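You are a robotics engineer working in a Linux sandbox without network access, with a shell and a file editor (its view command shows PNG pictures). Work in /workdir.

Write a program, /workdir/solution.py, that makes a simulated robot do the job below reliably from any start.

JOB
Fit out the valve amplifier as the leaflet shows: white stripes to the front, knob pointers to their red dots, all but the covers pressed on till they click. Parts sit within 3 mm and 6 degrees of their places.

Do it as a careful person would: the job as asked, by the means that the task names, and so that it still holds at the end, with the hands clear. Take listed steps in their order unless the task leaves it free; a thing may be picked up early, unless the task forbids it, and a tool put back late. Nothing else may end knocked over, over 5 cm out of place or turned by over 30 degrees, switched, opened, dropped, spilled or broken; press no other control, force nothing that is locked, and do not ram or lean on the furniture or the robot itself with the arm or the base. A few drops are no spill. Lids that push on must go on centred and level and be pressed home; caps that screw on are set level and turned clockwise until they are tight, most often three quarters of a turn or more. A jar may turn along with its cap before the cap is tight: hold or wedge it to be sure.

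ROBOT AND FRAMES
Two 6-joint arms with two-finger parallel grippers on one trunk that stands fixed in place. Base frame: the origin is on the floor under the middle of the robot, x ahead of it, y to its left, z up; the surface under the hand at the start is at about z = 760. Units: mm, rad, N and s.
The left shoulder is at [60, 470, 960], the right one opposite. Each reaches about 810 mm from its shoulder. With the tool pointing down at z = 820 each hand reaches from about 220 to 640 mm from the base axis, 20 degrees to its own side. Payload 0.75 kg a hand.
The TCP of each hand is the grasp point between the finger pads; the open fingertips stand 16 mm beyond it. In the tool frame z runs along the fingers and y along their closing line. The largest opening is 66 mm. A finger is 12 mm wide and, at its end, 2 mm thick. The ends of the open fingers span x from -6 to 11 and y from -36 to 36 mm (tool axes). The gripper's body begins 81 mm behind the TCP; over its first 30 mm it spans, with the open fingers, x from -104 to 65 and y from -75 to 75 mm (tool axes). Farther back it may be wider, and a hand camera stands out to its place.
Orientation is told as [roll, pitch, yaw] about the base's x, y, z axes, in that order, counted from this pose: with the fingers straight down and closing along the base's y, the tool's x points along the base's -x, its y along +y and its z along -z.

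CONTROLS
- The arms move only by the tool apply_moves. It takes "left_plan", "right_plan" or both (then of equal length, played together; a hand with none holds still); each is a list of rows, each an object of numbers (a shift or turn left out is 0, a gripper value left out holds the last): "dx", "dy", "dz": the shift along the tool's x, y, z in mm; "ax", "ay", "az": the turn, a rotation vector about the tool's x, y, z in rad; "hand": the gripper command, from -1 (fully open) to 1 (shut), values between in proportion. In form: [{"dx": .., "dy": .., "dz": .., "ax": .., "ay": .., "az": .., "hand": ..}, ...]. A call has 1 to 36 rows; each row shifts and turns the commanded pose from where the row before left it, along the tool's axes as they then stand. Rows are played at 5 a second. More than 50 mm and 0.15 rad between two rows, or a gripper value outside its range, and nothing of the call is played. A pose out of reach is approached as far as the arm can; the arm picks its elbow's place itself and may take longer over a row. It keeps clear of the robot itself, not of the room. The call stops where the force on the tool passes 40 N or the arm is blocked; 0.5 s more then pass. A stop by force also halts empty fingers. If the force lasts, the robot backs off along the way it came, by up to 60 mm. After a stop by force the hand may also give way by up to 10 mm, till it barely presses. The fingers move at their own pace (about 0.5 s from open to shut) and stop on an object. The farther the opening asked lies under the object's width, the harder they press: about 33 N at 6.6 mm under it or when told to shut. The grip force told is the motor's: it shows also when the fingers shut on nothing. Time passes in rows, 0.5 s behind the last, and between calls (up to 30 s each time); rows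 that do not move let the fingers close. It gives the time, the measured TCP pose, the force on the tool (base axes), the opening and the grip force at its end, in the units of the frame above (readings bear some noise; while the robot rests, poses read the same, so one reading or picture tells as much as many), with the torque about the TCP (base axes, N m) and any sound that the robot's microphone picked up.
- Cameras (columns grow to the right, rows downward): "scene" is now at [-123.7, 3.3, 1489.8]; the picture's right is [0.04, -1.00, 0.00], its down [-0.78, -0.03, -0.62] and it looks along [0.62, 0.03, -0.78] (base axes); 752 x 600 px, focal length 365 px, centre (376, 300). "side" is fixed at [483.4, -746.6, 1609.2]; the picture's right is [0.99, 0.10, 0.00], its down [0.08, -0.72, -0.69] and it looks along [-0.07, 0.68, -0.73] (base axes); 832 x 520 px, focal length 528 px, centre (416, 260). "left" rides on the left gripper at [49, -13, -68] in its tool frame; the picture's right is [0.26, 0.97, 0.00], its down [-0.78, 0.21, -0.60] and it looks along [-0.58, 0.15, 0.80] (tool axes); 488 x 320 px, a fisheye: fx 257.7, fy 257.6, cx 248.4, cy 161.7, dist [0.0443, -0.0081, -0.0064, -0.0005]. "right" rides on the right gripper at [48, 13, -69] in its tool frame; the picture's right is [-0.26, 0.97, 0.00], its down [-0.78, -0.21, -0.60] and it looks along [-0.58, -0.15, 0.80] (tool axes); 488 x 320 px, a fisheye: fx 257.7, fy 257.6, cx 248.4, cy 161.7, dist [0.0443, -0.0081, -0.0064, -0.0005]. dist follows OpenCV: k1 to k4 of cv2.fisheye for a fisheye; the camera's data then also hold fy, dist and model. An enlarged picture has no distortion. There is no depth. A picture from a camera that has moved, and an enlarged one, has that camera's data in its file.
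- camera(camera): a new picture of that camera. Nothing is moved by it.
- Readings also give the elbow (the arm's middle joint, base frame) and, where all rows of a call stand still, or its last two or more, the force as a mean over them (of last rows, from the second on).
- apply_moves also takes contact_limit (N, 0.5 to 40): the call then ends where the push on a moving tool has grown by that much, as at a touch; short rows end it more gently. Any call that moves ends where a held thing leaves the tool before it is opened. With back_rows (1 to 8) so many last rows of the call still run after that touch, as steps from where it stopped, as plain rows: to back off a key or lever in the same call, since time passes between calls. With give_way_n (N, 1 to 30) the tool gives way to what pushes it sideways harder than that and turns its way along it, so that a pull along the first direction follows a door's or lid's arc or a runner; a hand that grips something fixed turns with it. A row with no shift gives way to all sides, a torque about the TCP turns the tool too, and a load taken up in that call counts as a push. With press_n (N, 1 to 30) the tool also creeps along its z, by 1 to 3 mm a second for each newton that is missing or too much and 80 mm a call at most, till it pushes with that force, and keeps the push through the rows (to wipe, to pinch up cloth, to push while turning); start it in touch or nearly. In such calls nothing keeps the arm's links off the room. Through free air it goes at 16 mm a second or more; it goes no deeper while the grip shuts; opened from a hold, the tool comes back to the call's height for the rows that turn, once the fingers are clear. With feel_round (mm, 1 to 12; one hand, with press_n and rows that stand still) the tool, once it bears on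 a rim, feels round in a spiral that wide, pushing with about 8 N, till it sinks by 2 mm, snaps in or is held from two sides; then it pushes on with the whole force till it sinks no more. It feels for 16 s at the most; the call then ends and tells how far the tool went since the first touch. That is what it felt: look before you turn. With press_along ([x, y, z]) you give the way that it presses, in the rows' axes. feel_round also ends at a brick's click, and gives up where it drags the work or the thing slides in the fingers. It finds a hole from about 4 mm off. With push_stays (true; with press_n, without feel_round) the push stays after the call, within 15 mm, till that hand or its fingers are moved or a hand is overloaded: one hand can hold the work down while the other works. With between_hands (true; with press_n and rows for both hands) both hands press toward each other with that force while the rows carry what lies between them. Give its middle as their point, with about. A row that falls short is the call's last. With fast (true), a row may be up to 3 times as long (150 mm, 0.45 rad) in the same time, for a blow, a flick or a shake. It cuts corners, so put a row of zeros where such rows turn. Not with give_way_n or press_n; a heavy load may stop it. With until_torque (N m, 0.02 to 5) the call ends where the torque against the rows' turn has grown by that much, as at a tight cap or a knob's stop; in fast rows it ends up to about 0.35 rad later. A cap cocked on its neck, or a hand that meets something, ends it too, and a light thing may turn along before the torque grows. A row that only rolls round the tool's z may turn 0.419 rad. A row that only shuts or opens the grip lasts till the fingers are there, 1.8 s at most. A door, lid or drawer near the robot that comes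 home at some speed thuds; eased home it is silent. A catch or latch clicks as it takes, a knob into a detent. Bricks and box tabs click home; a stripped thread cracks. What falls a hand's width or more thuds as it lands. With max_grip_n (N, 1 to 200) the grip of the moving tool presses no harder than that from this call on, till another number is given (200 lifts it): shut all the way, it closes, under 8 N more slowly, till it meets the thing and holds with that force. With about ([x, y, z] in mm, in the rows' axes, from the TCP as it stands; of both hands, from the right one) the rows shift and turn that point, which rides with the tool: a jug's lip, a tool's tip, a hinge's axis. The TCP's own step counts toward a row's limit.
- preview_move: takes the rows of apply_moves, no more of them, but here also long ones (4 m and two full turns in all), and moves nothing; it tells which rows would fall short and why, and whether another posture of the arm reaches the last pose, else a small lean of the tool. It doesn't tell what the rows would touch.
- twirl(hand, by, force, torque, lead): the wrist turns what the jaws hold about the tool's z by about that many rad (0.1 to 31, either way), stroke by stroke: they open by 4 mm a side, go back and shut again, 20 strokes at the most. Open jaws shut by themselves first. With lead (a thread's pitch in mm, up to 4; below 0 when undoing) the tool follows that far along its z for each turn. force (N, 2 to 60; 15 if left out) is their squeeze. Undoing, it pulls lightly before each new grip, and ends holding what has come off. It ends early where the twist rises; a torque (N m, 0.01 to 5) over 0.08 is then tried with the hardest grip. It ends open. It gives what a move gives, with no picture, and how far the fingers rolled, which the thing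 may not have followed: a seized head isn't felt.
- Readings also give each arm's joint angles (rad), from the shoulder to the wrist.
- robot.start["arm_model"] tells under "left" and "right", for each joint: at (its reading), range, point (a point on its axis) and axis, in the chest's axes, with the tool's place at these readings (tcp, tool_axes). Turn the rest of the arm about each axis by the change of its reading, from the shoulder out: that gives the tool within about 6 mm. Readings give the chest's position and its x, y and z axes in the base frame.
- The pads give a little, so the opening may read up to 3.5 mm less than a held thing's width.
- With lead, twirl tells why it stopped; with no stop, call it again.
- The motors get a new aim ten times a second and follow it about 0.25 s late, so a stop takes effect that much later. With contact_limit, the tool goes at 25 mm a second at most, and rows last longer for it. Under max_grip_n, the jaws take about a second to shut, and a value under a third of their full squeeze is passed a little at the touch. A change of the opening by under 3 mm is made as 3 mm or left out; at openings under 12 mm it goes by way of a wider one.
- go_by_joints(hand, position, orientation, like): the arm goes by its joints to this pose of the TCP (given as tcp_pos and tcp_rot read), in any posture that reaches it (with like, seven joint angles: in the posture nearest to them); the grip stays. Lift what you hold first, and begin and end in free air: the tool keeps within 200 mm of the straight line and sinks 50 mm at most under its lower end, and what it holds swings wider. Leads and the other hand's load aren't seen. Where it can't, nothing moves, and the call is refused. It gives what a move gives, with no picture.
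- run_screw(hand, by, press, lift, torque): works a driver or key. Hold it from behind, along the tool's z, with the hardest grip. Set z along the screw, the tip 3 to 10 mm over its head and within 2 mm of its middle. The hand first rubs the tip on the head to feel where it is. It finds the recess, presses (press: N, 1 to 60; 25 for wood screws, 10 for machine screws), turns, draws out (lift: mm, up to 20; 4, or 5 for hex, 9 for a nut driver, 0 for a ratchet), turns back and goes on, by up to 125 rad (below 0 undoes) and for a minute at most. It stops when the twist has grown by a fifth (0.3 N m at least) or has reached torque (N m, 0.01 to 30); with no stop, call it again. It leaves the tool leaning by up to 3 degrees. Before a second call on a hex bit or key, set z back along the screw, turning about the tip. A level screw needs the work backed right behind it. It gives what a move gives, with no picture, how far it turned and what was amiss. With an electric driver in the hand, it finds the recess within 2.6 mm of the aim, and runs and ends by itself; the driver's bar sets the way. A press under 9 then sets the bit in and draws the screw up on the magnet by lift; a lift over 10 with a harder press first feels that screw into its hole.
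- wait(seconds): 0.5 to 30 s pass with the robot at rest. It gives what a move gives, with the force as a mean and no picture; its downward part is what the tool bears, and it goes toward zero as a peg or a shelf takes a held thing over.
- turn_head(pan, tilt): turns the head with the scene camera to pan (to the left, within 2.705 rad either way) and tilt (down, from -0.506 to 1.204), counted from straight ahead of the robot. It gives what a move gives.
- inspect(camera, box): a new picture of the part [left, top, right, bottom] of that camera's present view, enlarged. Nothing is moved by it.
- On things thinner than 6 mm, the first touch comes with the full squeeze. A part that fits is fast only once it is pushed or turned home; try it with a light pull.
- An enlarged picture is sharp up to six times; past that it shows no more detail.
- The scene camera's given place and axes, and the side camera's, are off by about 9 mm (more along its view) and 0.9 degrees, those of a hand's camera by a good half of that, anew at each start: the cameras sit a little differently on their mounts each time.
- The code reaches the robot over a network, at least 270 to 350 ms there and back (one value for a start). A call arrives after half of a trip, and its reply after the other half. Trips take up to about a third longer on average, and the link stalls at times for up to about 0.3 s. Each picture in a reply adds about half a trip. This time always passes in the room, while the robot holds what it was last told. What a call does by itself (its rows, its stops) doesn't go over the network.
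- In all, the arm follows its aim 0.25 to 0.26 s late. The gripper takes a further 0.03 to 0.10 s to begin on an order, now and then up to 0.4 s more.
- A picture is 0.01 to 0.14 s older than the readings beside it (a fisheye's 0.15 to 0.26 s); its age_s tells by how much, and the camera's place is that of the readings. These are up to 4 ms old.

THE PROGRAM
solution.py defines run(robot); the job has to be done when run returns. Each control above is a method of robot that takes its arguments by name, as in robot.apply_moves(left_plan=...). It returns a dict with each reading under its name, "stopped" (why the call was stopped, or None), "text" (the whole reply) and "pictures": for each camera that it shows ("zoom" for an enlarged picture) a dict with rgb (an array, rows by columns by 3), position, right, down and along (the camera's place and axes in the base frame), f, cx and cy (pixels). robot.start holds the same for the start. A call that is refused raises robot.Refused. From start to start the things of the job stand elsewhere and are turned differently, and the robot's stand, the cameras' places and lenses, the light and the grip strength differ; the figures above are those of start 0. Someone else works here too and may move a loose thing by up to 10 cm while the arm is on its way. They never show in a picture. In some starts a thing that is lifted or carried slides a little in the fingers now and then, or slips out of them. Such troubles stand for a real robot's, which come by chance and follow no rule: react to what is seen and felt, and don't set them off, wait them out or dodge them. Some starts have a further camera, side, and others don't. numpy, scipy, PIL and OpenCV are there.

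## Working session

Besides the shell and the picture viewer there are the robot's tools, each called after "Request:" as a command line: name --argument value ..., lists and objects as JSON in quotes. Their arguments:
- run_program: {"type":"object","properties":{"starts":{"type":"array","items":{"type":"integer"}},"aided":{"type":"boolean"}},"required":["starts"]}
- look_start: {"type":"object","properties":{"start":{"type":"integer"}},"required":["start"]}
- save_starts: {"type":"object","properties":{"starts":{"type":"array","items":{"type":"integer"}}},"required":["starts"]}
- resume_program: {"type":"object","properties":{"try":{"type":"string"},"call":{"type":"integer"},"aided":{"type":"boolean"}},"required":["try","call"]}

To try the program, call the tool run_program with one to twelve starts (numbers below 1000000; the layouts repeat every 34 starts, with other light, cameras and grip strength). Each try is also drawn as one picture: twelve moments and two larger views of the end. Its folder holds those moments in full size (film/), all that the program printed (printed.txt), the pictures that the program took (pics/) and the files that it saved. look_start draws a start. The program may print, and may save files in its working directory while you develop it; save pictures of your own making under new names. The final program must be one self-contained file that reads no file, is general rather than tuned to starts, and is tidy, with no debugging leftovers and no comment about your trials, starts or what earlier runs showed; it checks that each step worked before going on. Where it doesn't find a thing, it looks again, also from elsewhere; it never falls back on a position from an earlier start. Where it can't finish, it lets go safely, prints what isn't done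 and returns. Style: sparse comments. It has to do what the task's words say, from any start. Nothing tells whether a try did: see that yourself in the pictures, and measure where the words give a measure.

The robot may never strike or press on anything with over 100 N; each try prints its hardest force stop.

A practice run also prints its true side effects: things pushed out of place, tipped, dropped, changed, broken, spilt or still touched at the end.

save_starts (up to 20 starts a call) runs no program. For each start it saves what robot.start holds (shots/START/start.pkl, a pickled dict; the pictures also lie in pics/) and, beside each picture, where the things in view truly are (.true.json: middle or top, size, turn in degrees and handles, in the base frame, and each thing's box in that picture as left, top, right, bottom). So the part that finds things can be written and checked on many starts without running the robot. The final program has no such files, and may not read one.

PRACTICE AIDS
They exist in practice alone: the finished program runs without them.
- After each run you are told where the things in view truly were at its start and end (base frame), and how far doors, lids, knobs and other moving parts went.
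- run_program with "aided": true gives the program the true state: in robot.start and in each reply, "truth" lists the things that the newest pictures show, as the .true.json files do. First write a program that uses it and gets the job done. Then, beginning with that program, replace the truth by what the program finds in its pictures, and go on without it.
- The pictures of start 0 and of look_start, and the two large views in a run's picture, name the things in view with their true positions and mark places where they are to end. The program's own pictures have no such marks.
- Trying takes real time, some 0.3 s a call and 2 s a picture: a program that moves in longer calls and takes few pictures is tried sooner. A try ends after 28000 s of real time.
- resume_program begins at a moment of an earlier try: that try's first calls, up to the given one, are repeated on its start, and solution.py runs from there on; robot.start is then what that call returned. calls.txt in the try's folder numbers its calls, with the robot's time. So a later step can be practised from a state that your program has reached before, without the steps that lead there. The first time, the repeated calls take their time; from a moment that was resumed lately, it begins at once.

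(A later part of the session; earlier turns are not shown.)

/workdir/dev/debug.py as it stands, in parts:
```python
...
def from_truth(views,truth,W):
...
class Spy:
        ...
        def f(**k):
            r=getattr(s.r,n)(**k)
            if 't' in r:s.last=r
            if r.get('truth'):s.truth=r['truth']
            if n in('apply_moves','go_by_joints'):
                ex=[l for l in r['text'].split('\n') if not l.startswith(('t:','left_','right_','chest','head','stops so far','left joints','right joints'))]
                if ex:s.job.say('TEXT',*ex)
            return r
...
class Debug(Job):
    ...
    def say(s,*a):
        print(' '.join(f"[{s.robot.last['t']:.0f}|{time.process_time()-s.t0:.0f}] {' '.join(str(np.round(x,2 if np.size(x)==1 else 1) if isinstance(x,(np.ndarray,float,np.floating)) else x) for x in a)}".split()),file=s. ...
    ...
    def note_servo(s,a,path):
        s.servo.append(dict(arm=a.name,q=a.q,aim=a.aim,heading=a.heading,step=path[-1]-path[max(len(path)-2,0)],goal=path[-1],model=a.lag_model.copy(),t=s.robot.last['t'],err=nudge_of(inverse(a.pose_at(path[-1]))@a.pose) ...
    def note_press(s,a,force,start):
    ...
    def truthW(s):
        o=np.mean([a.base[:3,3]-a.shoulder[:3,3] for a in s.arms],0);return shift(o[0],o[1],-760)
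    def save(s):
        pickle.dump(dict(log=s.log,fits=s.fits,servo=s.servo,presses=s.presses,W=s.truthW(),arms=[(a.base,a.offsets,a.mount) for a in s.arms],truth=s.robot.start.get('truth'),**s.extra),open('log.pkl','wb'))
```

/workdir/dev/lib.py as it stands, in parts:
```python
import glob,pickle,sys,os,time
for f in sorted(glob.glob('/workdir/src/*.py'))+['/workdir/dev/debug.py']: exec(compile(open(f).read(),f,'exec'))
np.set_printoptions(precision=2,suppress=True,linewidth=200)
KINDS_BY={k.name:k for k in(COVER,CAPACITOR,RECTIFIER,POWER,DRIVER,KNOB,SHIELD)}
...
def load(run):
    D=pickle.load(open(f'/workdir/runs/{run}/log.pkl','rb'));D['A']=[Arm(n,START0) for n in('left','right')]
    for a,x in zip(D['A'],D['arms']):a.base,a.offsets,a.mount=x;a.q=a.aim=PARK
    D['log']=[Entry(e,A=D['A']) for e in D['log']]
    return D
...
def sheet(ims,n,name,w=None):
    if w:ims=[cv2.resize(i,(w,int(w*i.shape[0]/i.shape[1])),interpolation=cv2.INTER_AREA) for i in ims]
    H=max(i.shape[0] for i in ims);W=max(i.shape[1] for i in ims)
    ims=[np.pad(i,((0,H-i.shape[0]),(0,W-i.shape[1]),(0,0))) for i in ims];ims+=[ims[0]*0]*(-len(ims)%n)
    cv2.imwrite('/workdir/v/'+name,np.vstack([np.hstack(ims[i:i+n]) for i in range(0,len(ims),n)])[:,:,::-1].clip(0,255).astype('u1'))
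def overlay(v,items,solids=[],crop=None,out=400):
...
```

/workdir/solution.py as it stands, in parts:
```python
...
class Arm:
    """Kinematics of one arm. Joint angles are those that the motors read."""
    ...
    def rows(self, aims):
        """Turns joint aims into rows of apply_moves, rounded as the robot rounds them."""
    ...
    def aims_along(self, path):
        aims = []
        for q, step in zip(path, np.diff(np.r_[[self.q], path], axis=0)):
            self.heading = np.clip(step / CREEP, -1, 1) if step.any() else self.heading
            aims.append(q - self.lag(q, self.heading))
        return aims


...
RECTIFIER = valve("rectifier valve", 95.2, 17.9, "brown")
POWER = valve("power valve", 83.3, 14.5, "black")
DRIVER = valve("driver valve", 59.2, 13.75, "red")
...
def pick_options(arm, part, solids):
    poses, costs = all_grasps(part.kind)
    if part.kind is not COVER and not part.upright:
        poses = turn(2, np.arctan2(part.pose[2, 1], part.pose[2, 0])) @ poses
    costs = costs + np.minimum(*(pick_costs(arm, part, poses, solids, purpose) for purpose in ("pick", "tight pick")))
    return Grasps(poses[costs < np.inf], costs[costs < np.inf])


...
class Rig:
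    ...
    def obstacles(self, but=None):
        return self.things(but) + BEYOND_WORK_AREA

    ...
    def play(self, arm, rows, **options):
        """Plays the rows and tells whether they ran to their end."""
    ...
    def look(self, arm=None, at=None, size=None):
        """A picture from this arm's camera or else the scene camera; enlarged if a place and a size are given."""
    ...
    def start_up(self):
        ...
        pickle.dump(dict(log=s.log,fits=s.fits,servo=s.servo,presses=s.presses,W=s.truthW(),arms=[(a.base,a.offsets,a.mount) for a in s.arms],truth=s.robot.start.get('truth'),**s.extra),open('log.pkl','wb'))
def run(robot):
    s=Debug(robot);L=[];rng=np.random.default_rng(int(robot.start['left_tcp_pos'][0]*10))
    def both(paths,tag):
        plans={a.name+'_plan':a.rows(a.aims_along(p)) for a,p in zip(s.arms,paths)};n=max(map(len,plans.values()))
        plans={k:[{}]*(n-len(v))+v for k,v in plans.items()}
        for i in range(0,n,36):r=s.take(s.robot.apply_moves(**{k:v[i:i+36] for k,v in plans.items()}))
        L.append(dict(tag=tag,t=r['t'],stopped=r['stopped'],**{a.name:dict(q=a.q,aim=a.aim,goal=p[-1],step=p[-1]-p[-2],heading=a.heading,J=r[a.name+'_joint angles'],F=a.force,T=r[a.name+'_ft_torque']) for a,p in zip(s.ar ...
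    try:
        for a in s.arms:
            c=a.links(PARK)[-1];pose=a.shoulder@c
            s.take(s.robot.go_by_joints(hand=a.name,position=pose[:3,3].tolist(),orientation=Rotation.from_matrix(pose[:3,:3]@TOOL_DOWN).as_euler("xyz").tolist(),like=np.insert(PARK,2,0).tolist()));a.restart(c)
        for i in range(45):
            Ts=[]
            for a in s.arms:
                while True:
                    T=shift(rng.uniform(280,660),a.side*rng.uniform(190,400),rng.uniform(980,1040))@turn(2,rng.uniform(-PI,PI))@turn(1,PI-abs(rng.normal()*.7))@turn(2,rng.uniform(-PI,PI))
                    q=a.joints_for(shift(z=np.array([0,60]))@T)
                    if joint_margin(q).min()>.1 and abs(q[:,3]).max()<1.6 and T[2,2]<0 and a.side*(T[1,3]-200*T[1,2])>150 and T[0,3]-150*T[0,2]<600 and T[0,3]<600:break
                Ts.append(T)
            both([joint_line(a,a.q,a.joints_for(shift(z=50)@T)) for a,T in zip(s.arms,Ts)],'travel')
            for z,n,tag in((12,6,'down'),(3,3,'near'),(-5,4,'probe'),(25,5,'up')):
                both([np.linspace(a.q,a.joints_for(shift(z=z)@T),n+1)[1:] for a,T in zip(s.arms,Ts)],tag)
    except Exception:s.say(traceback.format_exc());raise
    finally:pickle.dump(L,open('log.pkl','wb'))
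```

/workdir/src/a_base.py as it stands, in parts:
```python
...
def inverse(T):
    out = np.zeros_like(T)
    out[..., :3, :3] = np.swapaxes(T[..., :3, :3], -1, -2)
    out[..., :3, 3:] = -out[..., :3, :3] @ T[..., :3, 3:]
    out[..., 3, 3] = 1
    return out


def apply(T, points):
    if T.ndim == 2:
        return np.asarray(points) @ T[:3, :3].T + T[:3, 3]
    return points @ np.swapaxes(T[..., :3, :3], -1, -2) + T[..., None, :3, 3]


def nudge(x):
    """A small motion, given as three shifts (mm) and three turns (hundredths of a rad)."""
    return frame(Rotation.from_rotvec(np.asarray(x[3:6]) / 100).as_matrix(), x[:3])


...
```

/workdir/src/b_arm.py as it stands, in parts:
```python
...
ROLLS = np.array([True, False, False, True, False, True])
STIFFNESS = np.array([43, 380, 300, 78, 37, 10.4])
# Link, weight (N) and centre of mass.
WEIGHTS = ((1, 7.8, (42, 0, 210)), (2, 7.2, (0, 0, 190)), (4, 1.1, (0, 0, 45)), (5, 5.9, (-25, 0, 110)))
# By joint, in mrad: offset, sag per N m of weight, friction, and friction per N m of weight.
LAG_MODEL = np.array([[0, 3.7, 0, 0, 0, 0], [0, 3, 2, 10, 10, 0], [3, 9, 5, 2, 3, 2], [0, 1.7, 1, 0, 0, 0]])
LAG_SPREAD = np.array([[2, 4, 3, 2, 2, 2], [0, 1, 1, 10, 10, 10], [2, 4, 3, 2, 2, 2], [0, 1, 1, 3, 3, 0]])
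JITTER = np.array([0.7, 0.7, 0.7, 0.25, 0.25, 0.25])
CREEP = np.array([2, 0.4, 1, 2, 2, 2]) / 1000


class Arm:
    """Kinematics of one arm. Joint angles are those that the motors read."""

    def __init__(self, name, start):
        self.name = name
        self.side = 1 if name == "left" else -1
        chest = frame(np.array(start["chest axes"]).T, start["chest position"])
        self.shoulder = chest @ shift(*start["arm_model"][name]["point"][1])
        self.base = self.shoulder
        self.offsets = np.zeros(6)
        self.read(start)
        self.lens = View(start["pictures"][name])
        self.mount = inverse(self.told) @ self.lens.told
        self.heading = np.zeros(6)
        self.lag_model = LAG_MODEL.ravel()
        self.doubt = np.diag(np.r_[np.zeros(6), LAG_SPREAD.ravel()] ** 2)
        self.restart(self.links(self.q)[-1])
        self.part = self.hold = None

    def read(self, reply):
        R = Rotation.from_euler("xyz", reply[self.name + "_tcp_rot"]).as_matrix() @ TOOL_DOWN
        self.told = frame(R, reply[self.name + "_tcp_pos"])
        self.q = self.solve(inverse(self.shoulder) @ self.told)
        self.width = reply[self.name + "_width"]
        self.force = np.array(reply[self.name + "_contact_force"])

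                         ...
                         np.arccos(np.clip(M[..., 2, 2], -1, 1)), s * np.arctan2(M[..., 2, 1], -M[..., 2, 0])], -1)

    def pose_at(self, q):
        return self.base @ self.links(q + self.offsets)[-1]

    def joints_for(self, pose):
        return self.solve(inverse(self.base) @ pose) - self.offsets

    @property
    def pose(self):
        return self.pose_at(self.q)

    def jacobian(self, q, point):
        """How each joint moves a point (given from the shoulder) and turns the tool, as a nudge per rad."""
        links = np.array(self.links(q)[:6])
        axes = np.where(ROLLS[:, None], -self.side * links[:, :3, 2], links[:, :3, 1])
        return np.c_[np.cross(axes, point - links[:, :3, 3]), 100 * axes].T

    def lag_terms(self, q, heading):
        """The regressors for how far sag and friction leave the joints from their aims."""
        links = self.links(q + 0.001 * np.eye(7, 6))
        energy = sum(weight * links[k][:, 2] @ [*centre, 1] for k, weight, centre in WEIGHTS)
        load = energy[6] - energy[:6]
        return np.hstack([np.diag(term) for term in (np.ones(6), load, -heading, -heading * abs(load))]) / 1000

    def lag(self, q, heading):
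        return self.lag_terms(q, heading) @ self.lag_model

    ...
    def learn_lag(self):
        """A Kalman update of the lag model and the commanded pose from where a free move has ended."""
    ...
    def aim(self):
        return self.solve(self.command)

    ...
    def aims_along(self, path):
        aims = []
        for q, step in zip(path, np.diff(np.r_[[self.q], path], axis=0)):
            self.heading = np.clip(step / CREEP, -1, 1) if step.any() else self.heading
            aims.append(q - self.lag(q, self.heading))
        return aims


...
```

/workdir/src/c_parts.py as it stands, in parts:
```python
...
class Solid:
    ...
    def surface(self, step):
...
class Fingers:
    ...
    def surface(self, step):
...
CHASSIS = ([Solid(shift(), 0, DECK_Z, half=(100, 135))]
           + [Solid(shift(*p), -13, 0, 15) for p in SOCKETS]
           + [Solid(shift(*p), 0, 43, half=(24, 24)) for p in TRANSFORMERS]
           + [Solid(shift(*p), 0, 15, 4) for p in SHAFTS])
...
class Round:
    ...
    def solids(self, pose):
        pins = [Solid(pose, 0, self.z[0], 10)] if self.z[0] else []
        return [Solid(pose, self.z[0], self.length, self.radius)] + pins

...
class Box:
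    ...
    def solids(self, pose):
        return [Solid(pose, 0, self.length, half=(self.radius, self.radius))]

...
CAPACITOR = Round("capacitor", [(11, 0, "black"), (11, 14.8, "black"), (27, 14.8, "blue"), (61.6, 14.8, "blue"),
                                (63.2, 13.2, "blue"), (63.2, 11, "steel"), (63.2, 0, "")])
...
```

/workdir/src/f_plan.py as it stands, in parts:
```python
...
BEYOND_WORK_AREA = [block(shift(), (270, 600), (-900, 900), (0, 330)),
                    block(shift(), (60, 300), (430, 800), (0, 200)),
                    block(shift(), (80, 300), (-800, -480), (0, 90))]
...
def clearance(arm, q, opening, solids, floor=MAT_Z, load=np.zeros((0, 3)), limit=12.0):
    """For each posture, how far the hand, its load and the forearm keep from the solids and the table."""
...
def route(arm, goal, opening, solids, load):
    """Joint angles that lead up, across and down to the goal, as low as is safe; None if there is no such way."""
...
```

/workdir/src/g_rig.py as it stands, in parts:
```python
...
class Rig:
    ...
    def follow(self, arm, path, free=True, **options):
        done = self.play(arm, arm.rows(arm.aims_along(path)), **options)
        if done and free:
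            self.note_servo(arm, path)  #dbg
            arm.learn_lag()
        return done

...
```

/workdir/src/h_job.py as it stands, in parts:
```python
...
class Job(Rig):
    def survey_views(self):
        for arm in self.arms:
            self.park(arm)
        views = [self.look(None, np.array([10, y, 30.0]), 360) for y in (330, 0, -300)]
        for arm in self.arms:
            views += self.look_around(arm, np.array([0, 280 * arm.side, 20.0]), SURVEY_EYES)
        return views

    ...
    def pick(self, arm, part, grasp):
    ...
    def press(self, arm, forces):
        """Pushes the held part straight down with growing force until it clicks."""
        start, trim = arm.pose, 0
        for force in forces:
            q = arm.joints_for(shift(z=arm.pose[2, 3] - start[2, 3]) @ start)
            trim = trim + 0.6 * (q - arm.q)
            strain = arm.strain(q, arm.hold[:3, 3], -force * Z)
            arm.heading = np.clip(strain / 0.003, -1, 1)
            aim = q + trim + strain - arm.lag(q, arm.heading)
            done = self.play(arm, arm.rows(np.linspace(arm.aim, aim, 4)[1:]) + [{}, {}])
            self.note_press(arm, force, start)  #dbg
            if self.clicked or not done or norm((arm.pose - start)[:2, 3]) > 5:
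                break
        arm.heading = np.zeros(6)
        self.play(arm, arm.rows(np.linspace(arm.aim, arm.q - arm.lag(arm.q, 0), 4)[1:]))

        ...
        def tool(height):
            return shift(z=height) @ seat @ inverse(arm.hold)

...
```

View /workdir/v/s.png

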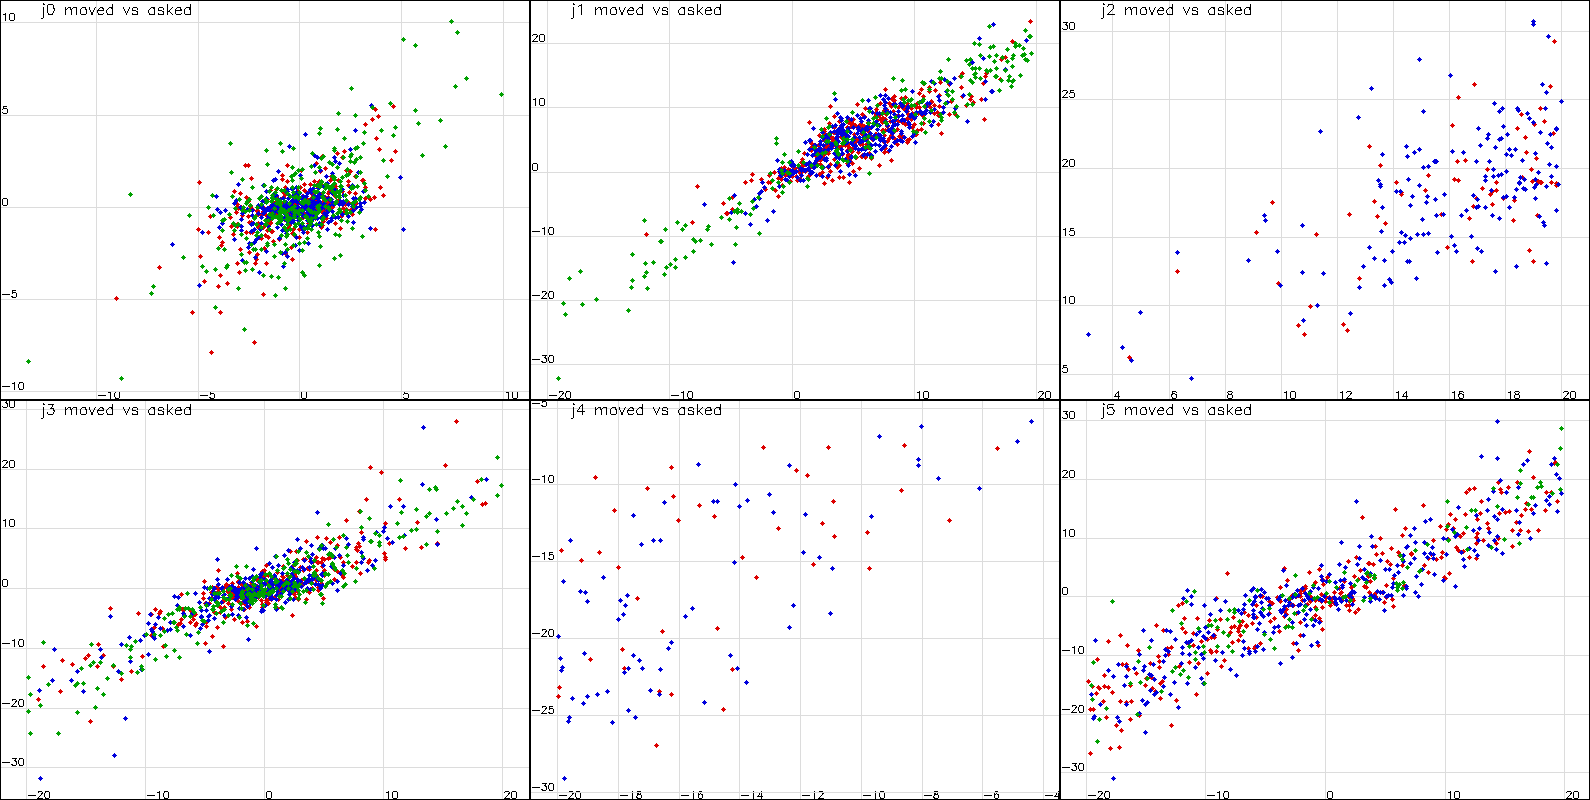

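```bash
cd /workdir && python3 - <<'EOF'
s=open('/workdir/src/b_arm.py').read()
a=s.index('    def lag_terms(self');b=s.index('    @property\n    def aim(')
s=s[:a]+'''    def lag(self, q, load=0):
        """How far weight, friction and a further load (N m) leave the joints from their aims."""
        links = self.links(q + 0.001 * np.eye(7, 6))
        energy = sum(weight * links[k][:, 2] @ [*centre, 1] for k, weight, centre in WEIGHTS)
        load = load + energy[6] - energy[:6]
        return (DROOP + SAG * load - self.heading * (FRICTION + LOAD_FRICTION * abs(load))) / 1000

    def restart(self, command):
        """The robot has set its commanded pose anew, to about this one."""
        spread = self.jacobian(self.q, np.zeros(3)) * 0.004
        self.command, self.doubt = command, spread @ spread.T

    def track_command(self):
        """A Kalman update of the commanded pose from where a free move has ended."""
        moving = abs(self.heading) == 1
        effect = np.linalg.inv(self.jacobian(self.q, np.zeros(3)))[moving]
        jitter = (np.linalg.inv(self.jacobian(self.q, self.command[:3, 3])) * JITTER)[moving]
        surprise = (self.q - self.aim - self.lag(self.q))[moving]
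        weight = np.linalg.inv(effect @ self.doubt @ effect.T + jitter @ jitter.T + 1e-6 * np.eye(len(surprise)))
        gain = self.doubt @ effect.T @ weight
        self.command = nudge(gain @ surprise) @ self.command
        self.doubt = self.doubt - gain @ effect @ self.doubt + np.diag(0.03 * JITTER) ** 2

    def load_from(self, q, point, force):
        """The joint torques from a force on this point of the tool."""
        return force @ self.base[:3, :3] @ self.jacobian(q, apply(self.links(q)[-1], point))[:3] / 1000

'''+s[b:]
s=s.replace("aims.append(q - self.lag(q, self.heading))","aims.append(q - self.lag(q))")
s=s.replace('''        self.lag_model = LAG_MODEL.ravel()
        self.doubt = np.diag(np.r_[np.zeros(6), LAG_SPREAD.ravel()] ** 2)
''','')
a=s.index('STIFFNESS =');b=s.index('\n\nclass Arm')
s=s[:a]+'''# Link, weight (N) and centre of mass.
WEIGHTS = ((1, 7.8, (42, 0, 210)), (2, 7.2, (0, 0, 190)), (4, 1.1, (0, 0, 45)), (5, 5.9, (-25, 0, 110)))
# By joint, in mrad or mrad per N m.
DROOP = np.array([0, 3.7, -1, 0, 0, 0])
SAG = np.array([5, 2.8, 2.3, 11, 5, 14])
FRICTION = np.array([3.2, 9.3, 5, 3.6, 4.1, 4.3])
LOAD_FRICTION = np.array([0, 1.55, 1.05, 0, 0, 0])
CREEP = np.array([0.6, 0.4, 1, 1, 1, 1]) / 1000
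JITTER = np.array([0.7, 0.7, 0.7, 0.25, 0.25, 0.25])
'''+s[b:]
open('/workdir/src/b_arm.py','w').write(s)
s=open('/workdir/src/g_rig.py').read().replace('arm.learn_lag()','arm.track_command()');open('/workdir/src/g_rig.py','w').write(s)
s=open('/workdir/dev/debug.py').read().replace('model=a.lag_model.copy(),','');open('/workdir/dev/debug.py','w').write(s)
EOF
sed -E "s/(left|right) joints allow[^]]*\]//" runs/011_start10/notes.txt | grep -v "TEXT $" | tail -14 | cut -c1-420; ls runs/011_start10/film; tail -12 runs/011_start10/calls.txt
cat > /tmp/p.py <<'EOF'
exec(open('/workdir/dev/lib.py').read())
D=load('011_start10')
for s in D['servo'][-4:]:print(s['arm'],s['q'],s['goal'],s['n'])
EOF
python3 /tmp/p.py
```

```text
[225|9] probe 0 [ 0.1 -0. -2.7 -0.5 -0.1 0.1] [11.7 11.6 1. ]
[229|9] down [ 2.4 -0.2 -0.9 0.2 -1.2 0.5] [-8.4 -6.6 0.1]
[231|9] press 4 [ 0.3 0.3 -0.4] [ 0. -0.1 -0.2] F [10.5 9. 11.7]
[236|9] PLACED transformer cover False
[236|10] PLAN capacitor [127. 373.3 42.9] up False left 12.64 h42/t15 h20/t165 h52/t45
[248|10] fit 8 [-0.1 0.7 -0.5 -0.2 0.5 -0. ] 0.47 216 mark -163 0.01 0.01 1.86
[253|10] pick pick [-0.1 -0.7 0.6 -0.2 -0.5 0.1]
[253|10] settled 0 [-0.6 0.3 -0.6]
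[254|10] width 28.1
[257|10] fit 9 [ 1.9 1.3 -0.7 3. -2. 0. ] 0.54 156 mark -135 0.01 0.41 0.02
[266|10] TEXT  heard: thud, thud, thud
[268|10] fit 10 [ 0.9 -1.7 0.4 0.4 -0.4 -0. ] 0.07 202 mark -27 0.01 0.75 0.0
[268|10] fit 11 [-5. -3.2 3.6 -3.6 1.1 -0.1] 0.1 191 mark 60 0.00 0.28 0.01
[268|10] SETBACK capacitor the part is not where the hand took it
00_0s.png
01_12s.png
02_33s.png
03_54s.png
04_74s.png
05_91s.png
06_117s.png
07_141s.png
08_171s.png
09_202s.png
10_241s.png
11_269s.png
127 248.1 s inspect
128 248.6 s inspect
129 250.4 s apply_moves
130 252.7 s apply_moves
131 254.5 s apply_moves
132 256.6 s apply_moves
133 257.0 s inspect
134 257.6 s inspect
135 266.3 s apply_moves
136 267.6 s apply_moves
137 268.0 s inspect
138 268.5 s inspectTraceback (most recent call last):
  File "/tmp/p.py", line 2, in <module>
    D=load('011_start10')
  File "<string>", line 16, in load
AttributeError: property 'aim' of 'Arm' object has no setter
```

View /workdir/runs/011_start10/film.png

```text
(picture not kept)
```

```bash
cd /workdir && sed -i 's/a.q=a.aim=PARK/a.q=PARK;a.restart(a.links(PARK)[-1])/' dev/lib.py dev/fake.py && cat > /tmp/p.py <<'EOF'
exec(open('/workdir/dev/lib.py').read())
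D=load('011_start10')
for s in D['servo'][-3:]:print(s['arm'],s['q'],s['goal'],s['n'])
a=D['A'][0];a.q=D['servo'][-2]['q'];f=D['fits'][9];S=CHASSIS+BEYOND_WORK_AREA+[s for k,p in f['others'] for s in KINDS_BY[k].solids(p)]
hold=inverse(a.pose)@f['pose'];load_=np.concatenate([s.surface(9) for s in CAPACITOR.solids(hold)])
path=route(a,D['servo'][-1]['goal'],30,S,load_)
g=clearance(a,path,30,S,load=load_,limit=60)
for q,x in zip(path,g):print(q,a.pose_at(q)[:3,3].round(),x.round())
EOF
python3 /tmp/p.py
```

```text
left [ 0.25  0.89  0.99 -0.32  1.29 -1.49] [ 0.25  0.89  0.98 -0.33  1.3  -1.48] 7
left [ 0.25  0.85  0.98 -0.31  1.35 -1.5 ] [ 0.25  0.85  0.96 -0.32  1.36 -1.5 ] 6
left [0.36 0.82 1.17 1.9  1.45 0.93] [0.36 0.82 1.17 1.91 1.46 0.93] 38
[ 0.25  0.83  0.95 -0.31  1.4  -1.51] [120. 369. 100.] 7.0
[ 0.25  0.81  0.92 -0.31  1.45 -1.53] [120. 369. 120.] 8.0
[ 0.25  0.8   0.87 -0.31  1.5  -1.54] [120. 369. 140.] 22.0
[ 0.25  0.79  0.82 -0.31  1.56 -1.56] [120. 369. 160.] 36.0
[ 0.25  0.79  0.76 -0.31  1.63 -1.57] [120. 369. 180.] 39.0
[ 0.25  0.79  0.76 -0.31  1.63 -1.57] [120. 369. 180.] 39.0
[ 0.26  0.79  0.77 -0.23  1.62 -1.48] [115. 353. 173.] 53.0
[ 0.26  0.79  0.78 -0.16  1.61 -1.39] [111. 336. 167.] 40.0
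[ 0.26  0.79  0.8  -0.08  1.61 -1.3 ] [105. 320. 163.] 26.0
[ 0.27  0.79  0.81 -0.    1.6  -1.22] [100. 304. 160.] 19.0
[ 0.27  0.79  0.82  0.07  1.59 -1.13] [ 95. 287. 158.] 17.0
[ 0.28  0.79  0.84  0.15  1.58 -1.04] [ 89. 271. 157.] 25.0
[ 0.28  0.79  0.85  0.22  1.58 -0.95] [ 84. 255. 157.] 27.0
[ 0.28  0.78  0.86  0.3   1.57 -0.86] [ 79. 240. 159.] 26.0
[ 0.29  0.78  0.88  0.38  1.56 -0.77] [ 74. 224. 161.] 32.0
[ 0.29  0.78  0.89  0.45  1.56 -0.68] [ 69. 210. 165.] 41.0
[ 0.29  0.78  0.9   0.53  1.55 -0.59] [ 64. 196. 169.] 51.0
[ 0.3   0.78  0.92  0.6   1.54 -0.5 ] [ 60. 182. 174.] 45.0
[ 0.3   0.78  0.93  0.68  1.53 -0.41] [ 56. 169. 181.] 46.0
[ 0.3   0.78  0.94  0.76  1.53 -0.32] [ 52. 157. 188.] 54.0
[ 0.31  0.78  0.96  0.83  1.52 -0.24] [ 49. 145. 196.] 60.0
[ 0.31  0.78  0.97  0.91  1.51 -0.15] [ 47. 134. 204.] 60.0
[ 0.32  0.78  0.98  0.98  1.51 -0.06] [ 45. 125. 213.] 60.0
[0.32 0.77 1.   1.06 1.5  0.03] [ 44. 116. 223.] 60.0
[0.32 0.77 1.01 1.14 1.49 0.12] [ 43. 107. 233.] 60.0
[0.33 0.77 1.02 1.21 1.49 0.21] [ 43. 100. 243.] 60.0
[0.33 0.77 1.04 1.29 1.48 0.3 ] [ 43.  94. 253.] 60.0
[0.33 0.77 1.05 1.36 1.47 0.39] [ 44.  89. 264.] 60.0
[0.34 0.77 1.06 1.44 1.46 0.48] [ 46.  84. 274.] 60.0
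[0.34 0.77 1.08 1.52 1.46 0.57] [ 48.  81. 285.] 60.0
[0.34 0.77 1.09 1.59 1.45 0.66] [ 51.  79. 295.] 60.0
[0.35 0.77 1.1  1.67 1.44 0.74] [ 55.  77. 306.] 60.0
[0.35 0.77 1.12 1.74 1.44 0.83] [ 59.  77. 316.] 60.0
[0.36 0.76 1.13 1.82 1.43 0.92] [ 64.  78. 325.] 60.0
[0.36 0.76 1.14 1.9  1.42 1.01] [ 69.  79. 334.] 60.0
[0.36 0.76 1.14 1.9  1.42 1.01] [ 69.  79. 334.] 60.0
[0.36 0.79 1.16 1.9  1.44 0.97] [ 69.  79. 314.] 60.0
[0.36 0.82 1.17 1.91 1.46 0.93] [ 69.  79. 294.] 46.0
```

```bash
cd /workdir && cat >> /tmp/p.py <<'EOF'
open('/workdir/dev/e9.py','w').write('PATH=np.array('+repr(path.round(4).tolist())+')\n'+'''
def run(robot):
    f=open('notes.txt','w');st=dict(robot.start);st.update(robot.wait(seconds=.5));st['pictures']=robot.camera(camera='left')['pictures'];st['arm_model']={'left':{'point':[0,[60,470,0]]}}
    a=Arm('left',st);a.heading=np.array([0,-1,-1,0,1,0]);a.command=a.links(a.q-a.lag(a.q))[-1]
    for i in range(0,24,3):
        r=robot.apply_moves(left_plan=a.rows(a.aims_along(PATH[i:i+3])));a.read(r)
        print(i,r['t'],r['left_joint angles'],a.q.round(2),r['left_contact_force'],[l for l in r['text'].split('\\n') if l.startswith('heard')],file=f,flush=True)
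        robot.inspect(camera='scene',box=[120,150,420,390])
''')
EOF
python3 /tmp/p.py >/dev/null; cat src/*.py dev/debug.py dev/e9.py > solution.py
```

```text
(no output)
```

Request:
resume_program --try "011_start10" --call 134 --aided true

```text
start 10: the program ran to its end; ended at 277 s after 18 calls; force stops 0; side effects: amp cell0 on the floor; amp power0 broken; amp cell1 is still touched; picture: runs/014_start10/film.png
truly, at the start (base frame, mm): transformer cover middle [587.0, -231.0, 792.0], turned -101.0 degrees; transformer cover middle [566.0, -339.0, 792.0], turned -101.0 degrees; power valve middle [414.0, 376.0, 811.0], turned -88.0 degrees; power valve middle [511.0, 307.0, 811.0], turned -88.0 degrees; power valve middle [467.0, 246.0, 783.0], turned 163.0 degrees; power valve middle [606.0, 310.0, 811.0], turned -88.0 degrees; driver valve middle [425.0, 249.0, 799.0], turned -158.0 degrees; driver valve middle [509.0, 379.0, 799.0], turned -88.0 degrees; rectifier valve middle [608.0, 238.0, 817.0], turned -88.0 degrees; capacitor middle [416.0, 304.0, 801.0], turned -88.0 degrees; capacitor middle [611.0, 398.0, 803.0], turned -156.0 degrees; valve shield middle [513.0, -186.0, 786.0], turned 73.0 degrees; valve shield middle [475.0, -374.0, 786.0], turned -3.0 degrees; amplifier knob middle [409.0, -181.0, 776.0], turned -101.0 degrees; amplifier knob middle [395.0, -250.0, 776.0], turned -101.0 degrees; amplifier knob middle [382.0, -318.0, 776.0], turned -101.0 degrees
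truly, at the end (base frame, mm): transformer cover middle [547.0, -78.0, 828.0], turned -179.0 degrees; transformer cover middle [545.0, 128.0, 828.0], turned 0.0 degrees; power valve middle [-6880.0, 10300.0, -60015.0], turned 85.0 degrees; power valve middle [339.0, 283.0, 789.0], turned 180.0 degrees; power valve middle [343.0, 195.0, 790.0], turned 153.0 degrees; power valve middle [467.0, 219.0, 812.0], turned -32.0 degrees; driver valve middle [318.0, 220.0, 803.0], turned -153.0 degrees; driver valve middle [439.0, 257.0, 806.0], turned 35.0 degrees; rectifier valve middle [553.0, 251.0, 778.0], turned -85.0 degrees; capacitor middle [-505.0, 314.0, 15.0], turned -115.0 degrees; capacitor middle [510.0, 152.0, 1002.0], turned -107.0 degrees; valve shield middle [520.0, -162.0, 787.0], turned 72.0 degrees; valve shield middle [480.0, -375.0, 786.0], turned -8.0 degrees; amplifier knob middle [409.0, -181.0, 776.0], turned -101.0 degrees; amplifier knob middle [395.0, -250.0, 776.0], turned -101.0 degrees; amplifier knob middle [382.0, -318.0, 776.0], turned -101.0 degrees
```

```bash
cd /workdir && cat runs/014_start10/notes.txt; ls runs/014_start10/pics | grep png | tail -30 | tr '\n' ' '; cat > /tmp/q.py <<'EOF'
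exec(open('/workdir/dev/lib.py').read())
fs=sorted(glob.glob('runs/014_start10/pics/*zoom*.png'))[-8:]
sheet([cv2.imread(f)[...,::-1] for f in fs[:6]],3,'s.png',w=560)
EOF
python3 /tmp/q.py
```

```text
0 261.3 [0.257, 0.805, 0.0, 0.871, -0.298, 1.506, -1.55] [ 0.26  0.8   0.87 -0.3   1.5  -1.55] [-0.9, -0.2, -8.5] []
3 263.3 [0.253, 0.799, 0.0, 0.742, -0.302, 1.637, -1.58] [ 0.25  0.8   0.74 -0.3   1.64 -1.58] [-2.0, -0.2, -8.7] []
6 265.3 [0.258, 0.782, 0.0, 0.794, -0.087, 1.606, -1.325] [ 0.26  0.78  0.8  -0.09  1.6  -1.32] [15.8, -2.0, -0.9] ['heard: thud, thud']
9 267.4 [0.243, 0.752, 0.0, 0.81, 0.101, 1.58, -1.065] [ 0.24  0.75  0.81  0.1   1.58 -1.06] [23.3, 5.9, 7.4] []
12 269.6 [0.281, 0.742, 0.0, 0.864, 0.36, 1.567, -0.796] [ 0.28  0.74  0.87  0.36  1.57 -0.8 ] [3.6, -0.2, -1.5] ['heard: crash']
15 272.2 [0.293, 0.757, 0.0, 0.892, 0.593, 1.555, -0.513] [ 0.29  0.76  0.89  0.59  1.56 -0.51] [1.7, 2.0, -2.7] []
18 274.4 [0.305, 0.763, 0.0, 0.946, 0.827, 1.527, -0.239] [ 0.31  0.76  0.95  0.83  1.53 -0.24] [12.0, -2.7, 0.0] []
21 276.7 [0.316, 0.761, 0.0, 0.981, 1.054, 1.508, 0.033] [0.32 0.76 0.98 1.06 1.51 0.03] [10.6, -3.3, -0.5] []
164_zoom.png 166_left.png 168_zoom.png 170_zoom.png 172_zoom.png 174_zoom.png 177_zoom.png 179_zoom.png 181_zoom.png 183_zoom.png 
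```

View /workdir/v/s.png

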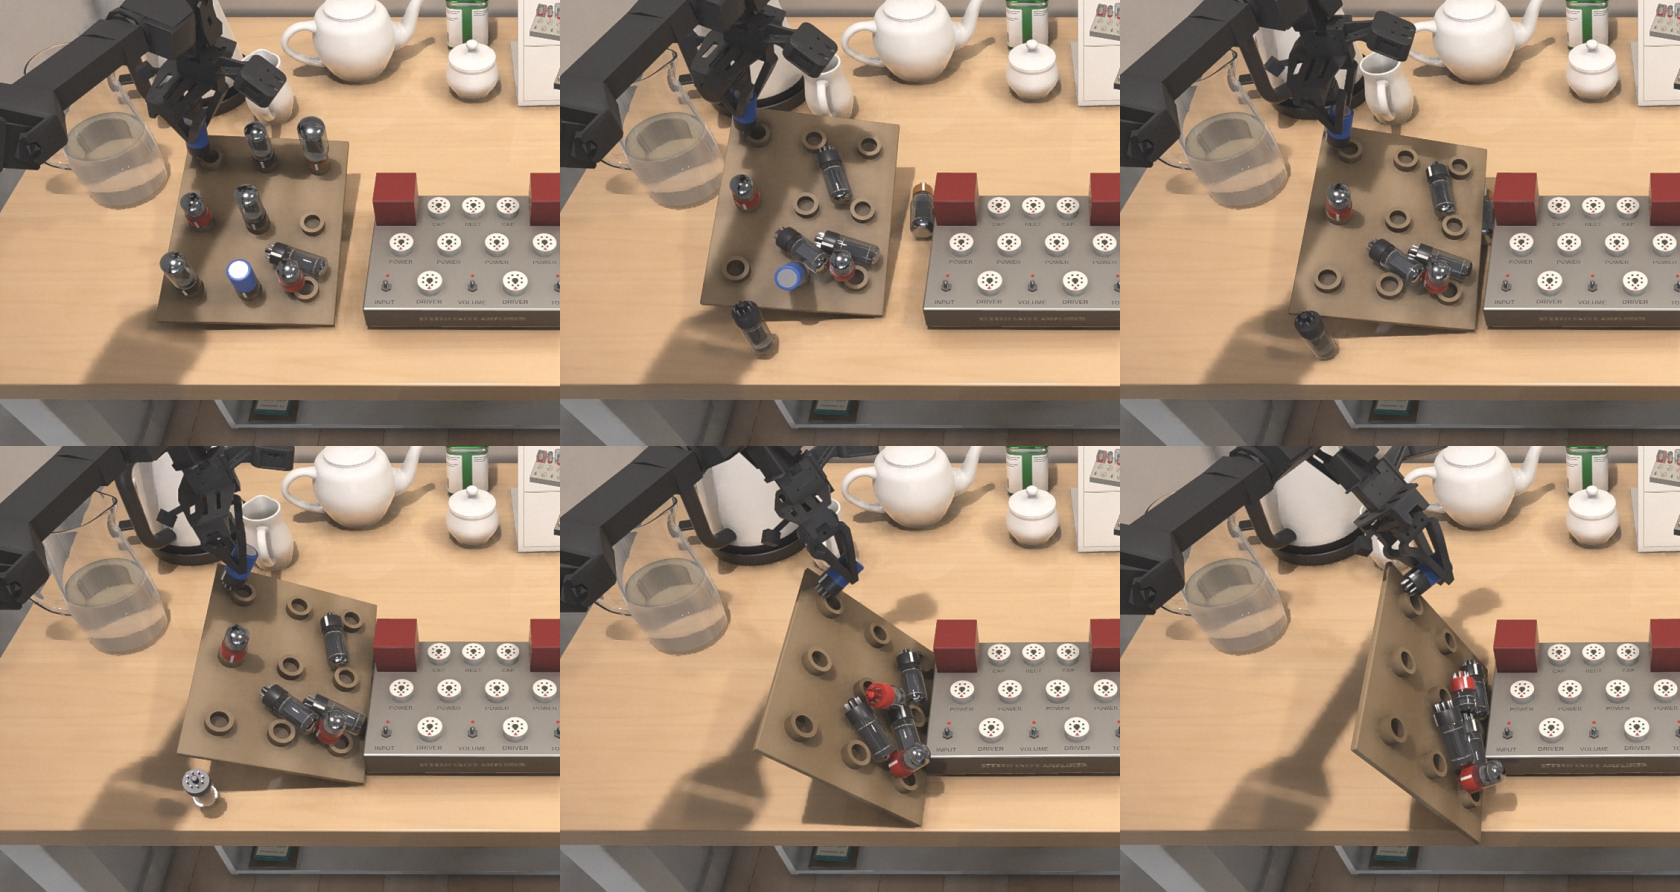

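```bash
cd /workdir
cat > /tmp/p.py <<'EOF'
import json,glob,numpy as np,collections
for k in range(34):
    T={}
    for f in glob.glob(f'/workdir/shots/{k}/pics/*scene.true.json')+glob.glob(f'/workdir/shots/{k}/*scene.true.json'):
        d=json.load(open(f));d=d if isinstance(d,list) else d['things']
        for t in d:T[tuple(t['centre'])]=t
    L=[t for t in T.values() if t['name'] in('power valve','driver valve','rectifier valve','capacitor')]
    up=[t for t in L if t['tilt']<30];yaw=collections.Counter(round(t['yaw']) for t in up).most_common(1)[0][0]
    reg=[t for t in up if abs(t['yaw']-yaw)<1.1];o=complex(*reg[0]['centre'][:2]);r=np.exp(1j*np.radians(yaw+90))
    out=[]
    for t in up:
        p=(complex(*t['centre'][:2])-o)/r;e=complex((p.real+47.5)%95-47.5,(p.imag+36)%72-36)
        if abs(e)>3.5 or t not in reg:out.append(f"{t['name'][:3]} off{abs(e):.0f} z{t['centre'][2]:.0f} t{t['tilt']:.0f} y{(t['yaw']-yaw+180)%360-180:.0f}")
    R=[t for t in T.values() if t not in L]
    print(k,len(L),len(R),'|',', '.join(out),'| lying',' '.join(f"{t['name'][:3]}{t['tilt']:.0f}" for t in L if t['tilt']>=30),'|',' '.join(f"{t['name'].split()[1][:2]}{t['tilt']:.0f}" for t in R if t['tilt']>3 or 'shield' in t['name']))
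EOF
python3 /tmp/p.py
```

```text
0 9 7 |  | lying cap90 cap90 | sh90 sh90
1 9 7 |  | lying pow91 cap90 cap90 | sh78 sh90
2 9 7 |  | lying cap90 cap90 | sh90 sh90
3 9 7 | pow off19 z811 t0 y22 | lying cap91 cap90 | sh91 sh89
4 9 7 | pow off18 z813 t0 y162 | lying cap90 cap90 | sh94 sh90
5 9 7 |  | lying pow91 dri94 | sh90 sh90
6 9 7 |  | lying pow91 cap90 cap90 | sh90 sh0
7 9 7 | rec off21 z817 t0 y-155 | lying dri94 cap90 cap90 | sh90 sh90
8 9 7 |  | lying cap90 cap90 | sh90 sh90
9 9 7 | pow off17 z813 t0 y-67, cap off24 z801 t1 y-13 | lying cap90 | sh90 sh90
10 9 7 | dri off18 z799 t0 y-70, cap off17 z803 t0 y-68 | lying pow91 | sh90 sh90
11 9 7 |  | lying pow91 cap90 cap90 | sh90 sh0
12 9 7 |  | lying pow91 dri94 cap90 cap91 | sh90 sh90
13 9 7 |  | lying cap90 cap90 | sh90 sh0
14 9 7 |  | lying pow91 pow91 cap90 cap90 | sh90 sh90
15 9 7 |  | lying pow91 cap90 | sh90 sh90
16 9 7 |  | lying dri94 dri94 cap91 | sh90 sh90
17 9 7 |  | lying pow92 | sh90 sh90
18 9 7 |  | lying cap90 cap90 | sh90 sh90
19 9 7 |  | lying rec91 cap90 cap90 | sh90 sh90
20 9 7 |  | lying pow91 cap90 cap90 | sh0 sh90
21 9 7 |  | lying cap90 cap90 | sh90 sh90
22 9 7 |  | lying cap90 | sh90 sh90
23 9 7 | rec off20 z817 t0 y23 | lying pow91 cap90 | sh90 sh90
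24 9 7 |  | lying cap90 | sh90 sh90
25 9 7 |  | lying pow91 rec91 cap90 cap91 | sh90 sh0
26 9 7 |  | lying pow91 cap90 | sh90 sh90
27 9 7 |  | lying cap90 cap90 | sh90 sh90
28 9 7 |  | lying cap90 cap90 | sh96 sh90
29 9 7 |  | lying dri94 cap90 cap91 | sh90 sh90
30 9 7 |  | lying cap90 cap90 | sh90 sh90
31 9 7 |  | lying dri94 cap90 | sh90 sh90
32 9 7 |  | lying cap90 cap90 | sh90 sh90
33 9 7 |  | lying cap90 | sh90 sh90
```

```bash
cd /workdir && cat > /tmp/q.py <<'EOF'
exec(open('/workdir/dev/lib.py').read())
ims=[]
for run,ks in(('011_start10',(8,9)),('011_start3',(40,41))):
    D=load(run)
    for k in ks:
        f=D['fits'][k]
        for n in f['views']:ims.append(overlay(D['log'][n]['v'],[],crop=(apply(f['pose'],12*Z),75),out=400)*1.5)
sheet(ims,4,'s.png')
EOF
python3 /tmp/q.py
```

```text
(no output)
```

View /workdir/v/s.png

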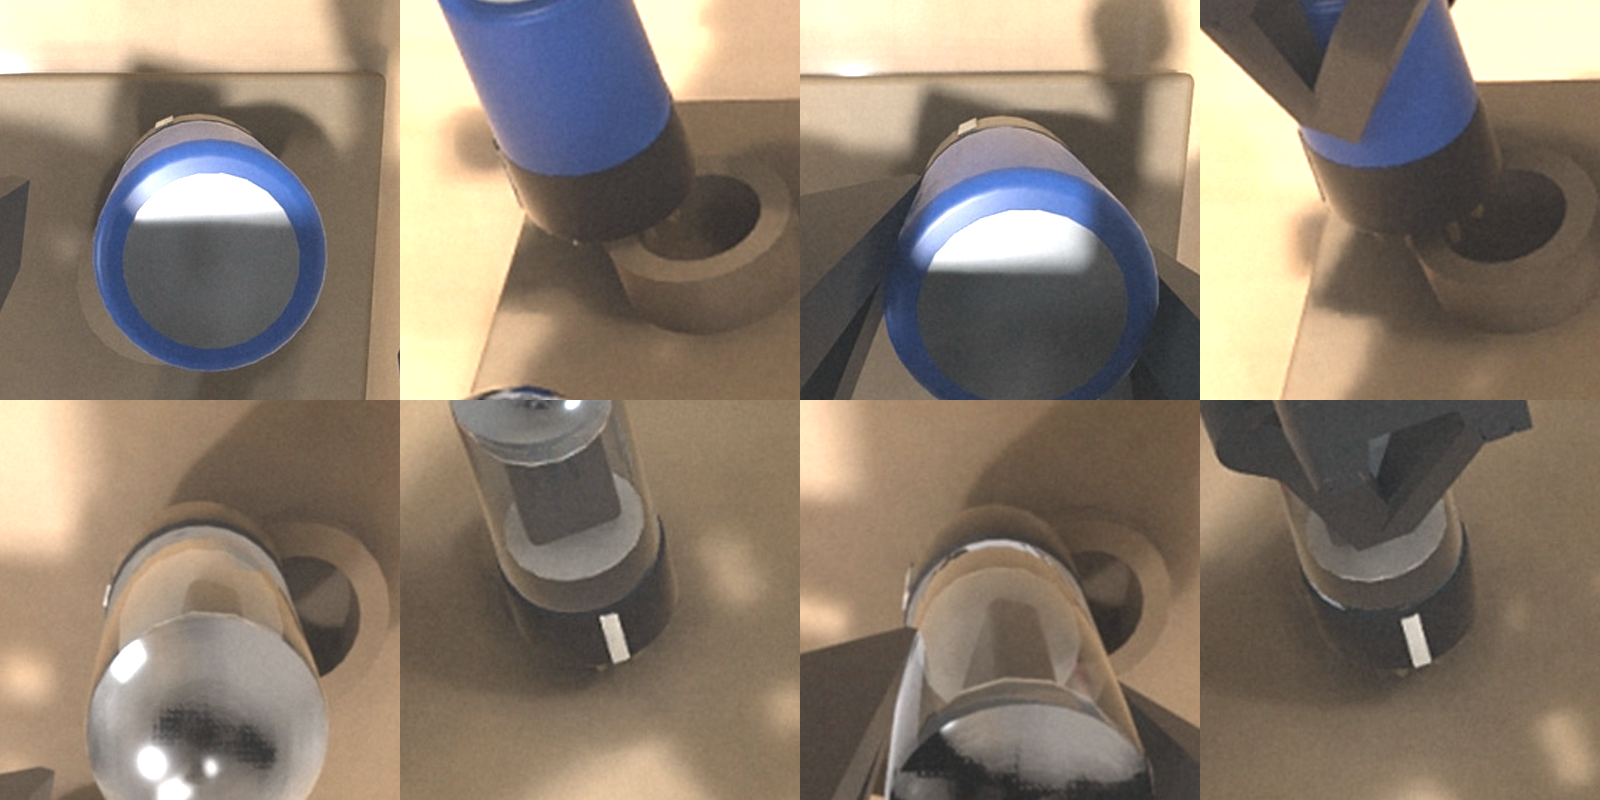

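```bash
cd /workdir && python3 - <<'EOF'
s=open('/workdir/src/h_job.py').read()
a=s.index('            strain = arm.strain');b=s.index('            done = self.play(arm, arm.rows(np.linspace')
s=s[:a]+'''            load = arm.load_from(q, arm.hold[:3, 3], force * Z)
            arm.heading = np.clip(-load / 0.3, -1, 1)
            aim = q + trim - arm.lag(q, load)
'''+s[b:]
s=s.replace("arm.lag(arm.q, 0)","arm.lag(arm.q)")
open('/workdir/src/h_job.py','w').write(s)
EOF
cat > dev/e10.py <<'EOF'
class Done(Exception):pass
class Stopper(Debug):
    def grip(s,arm,o):
        super().grip(arm,o)
        if o==0:raise Done
def run(robot):
    s=Stopper(robot)
    try:
        s.start_up();s.look();th=s.robot.truth;views=s.survey_views();s.loose=from_truth(views,th,s.truthW())
        s.extra['parts']=[(p.kind.name,p.pose,p.keyed,p.share,p.truth) for p in s.loose]
        up=[p for p in s.loose if p.kind in(POWER,DRIVER,RECTIFIER,CAPACITOR) and p.truth['tilt']<30];m=np.median([p.truth['yaw'] for p in up])
        part=[p for p in up if abs(p.truth['yaw']-m)>5][0];arm=s.arms[0]
        o=pick_options(arm,part,s.obstacles(part));g=o.poses[o.costs.argmin()];s.say(part.kind.name,g[2,2:])
        for i in range(2):s.pick(arm,part,g)
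    except Done:
        s.extra['state']=dict(arms=[{k:v for k,v in a.__dict__.items() if k not in('lens','part')} for a in s.arms],part=(part.kind.name,part.pose),truth=part.truth)
    except Exception:s.say(traceback.format_exc());raise
    finally:s.save()
EOF
cat src/*.py dev/debug.py dev/e10.py > solution.py
```

```text
(no output)
```

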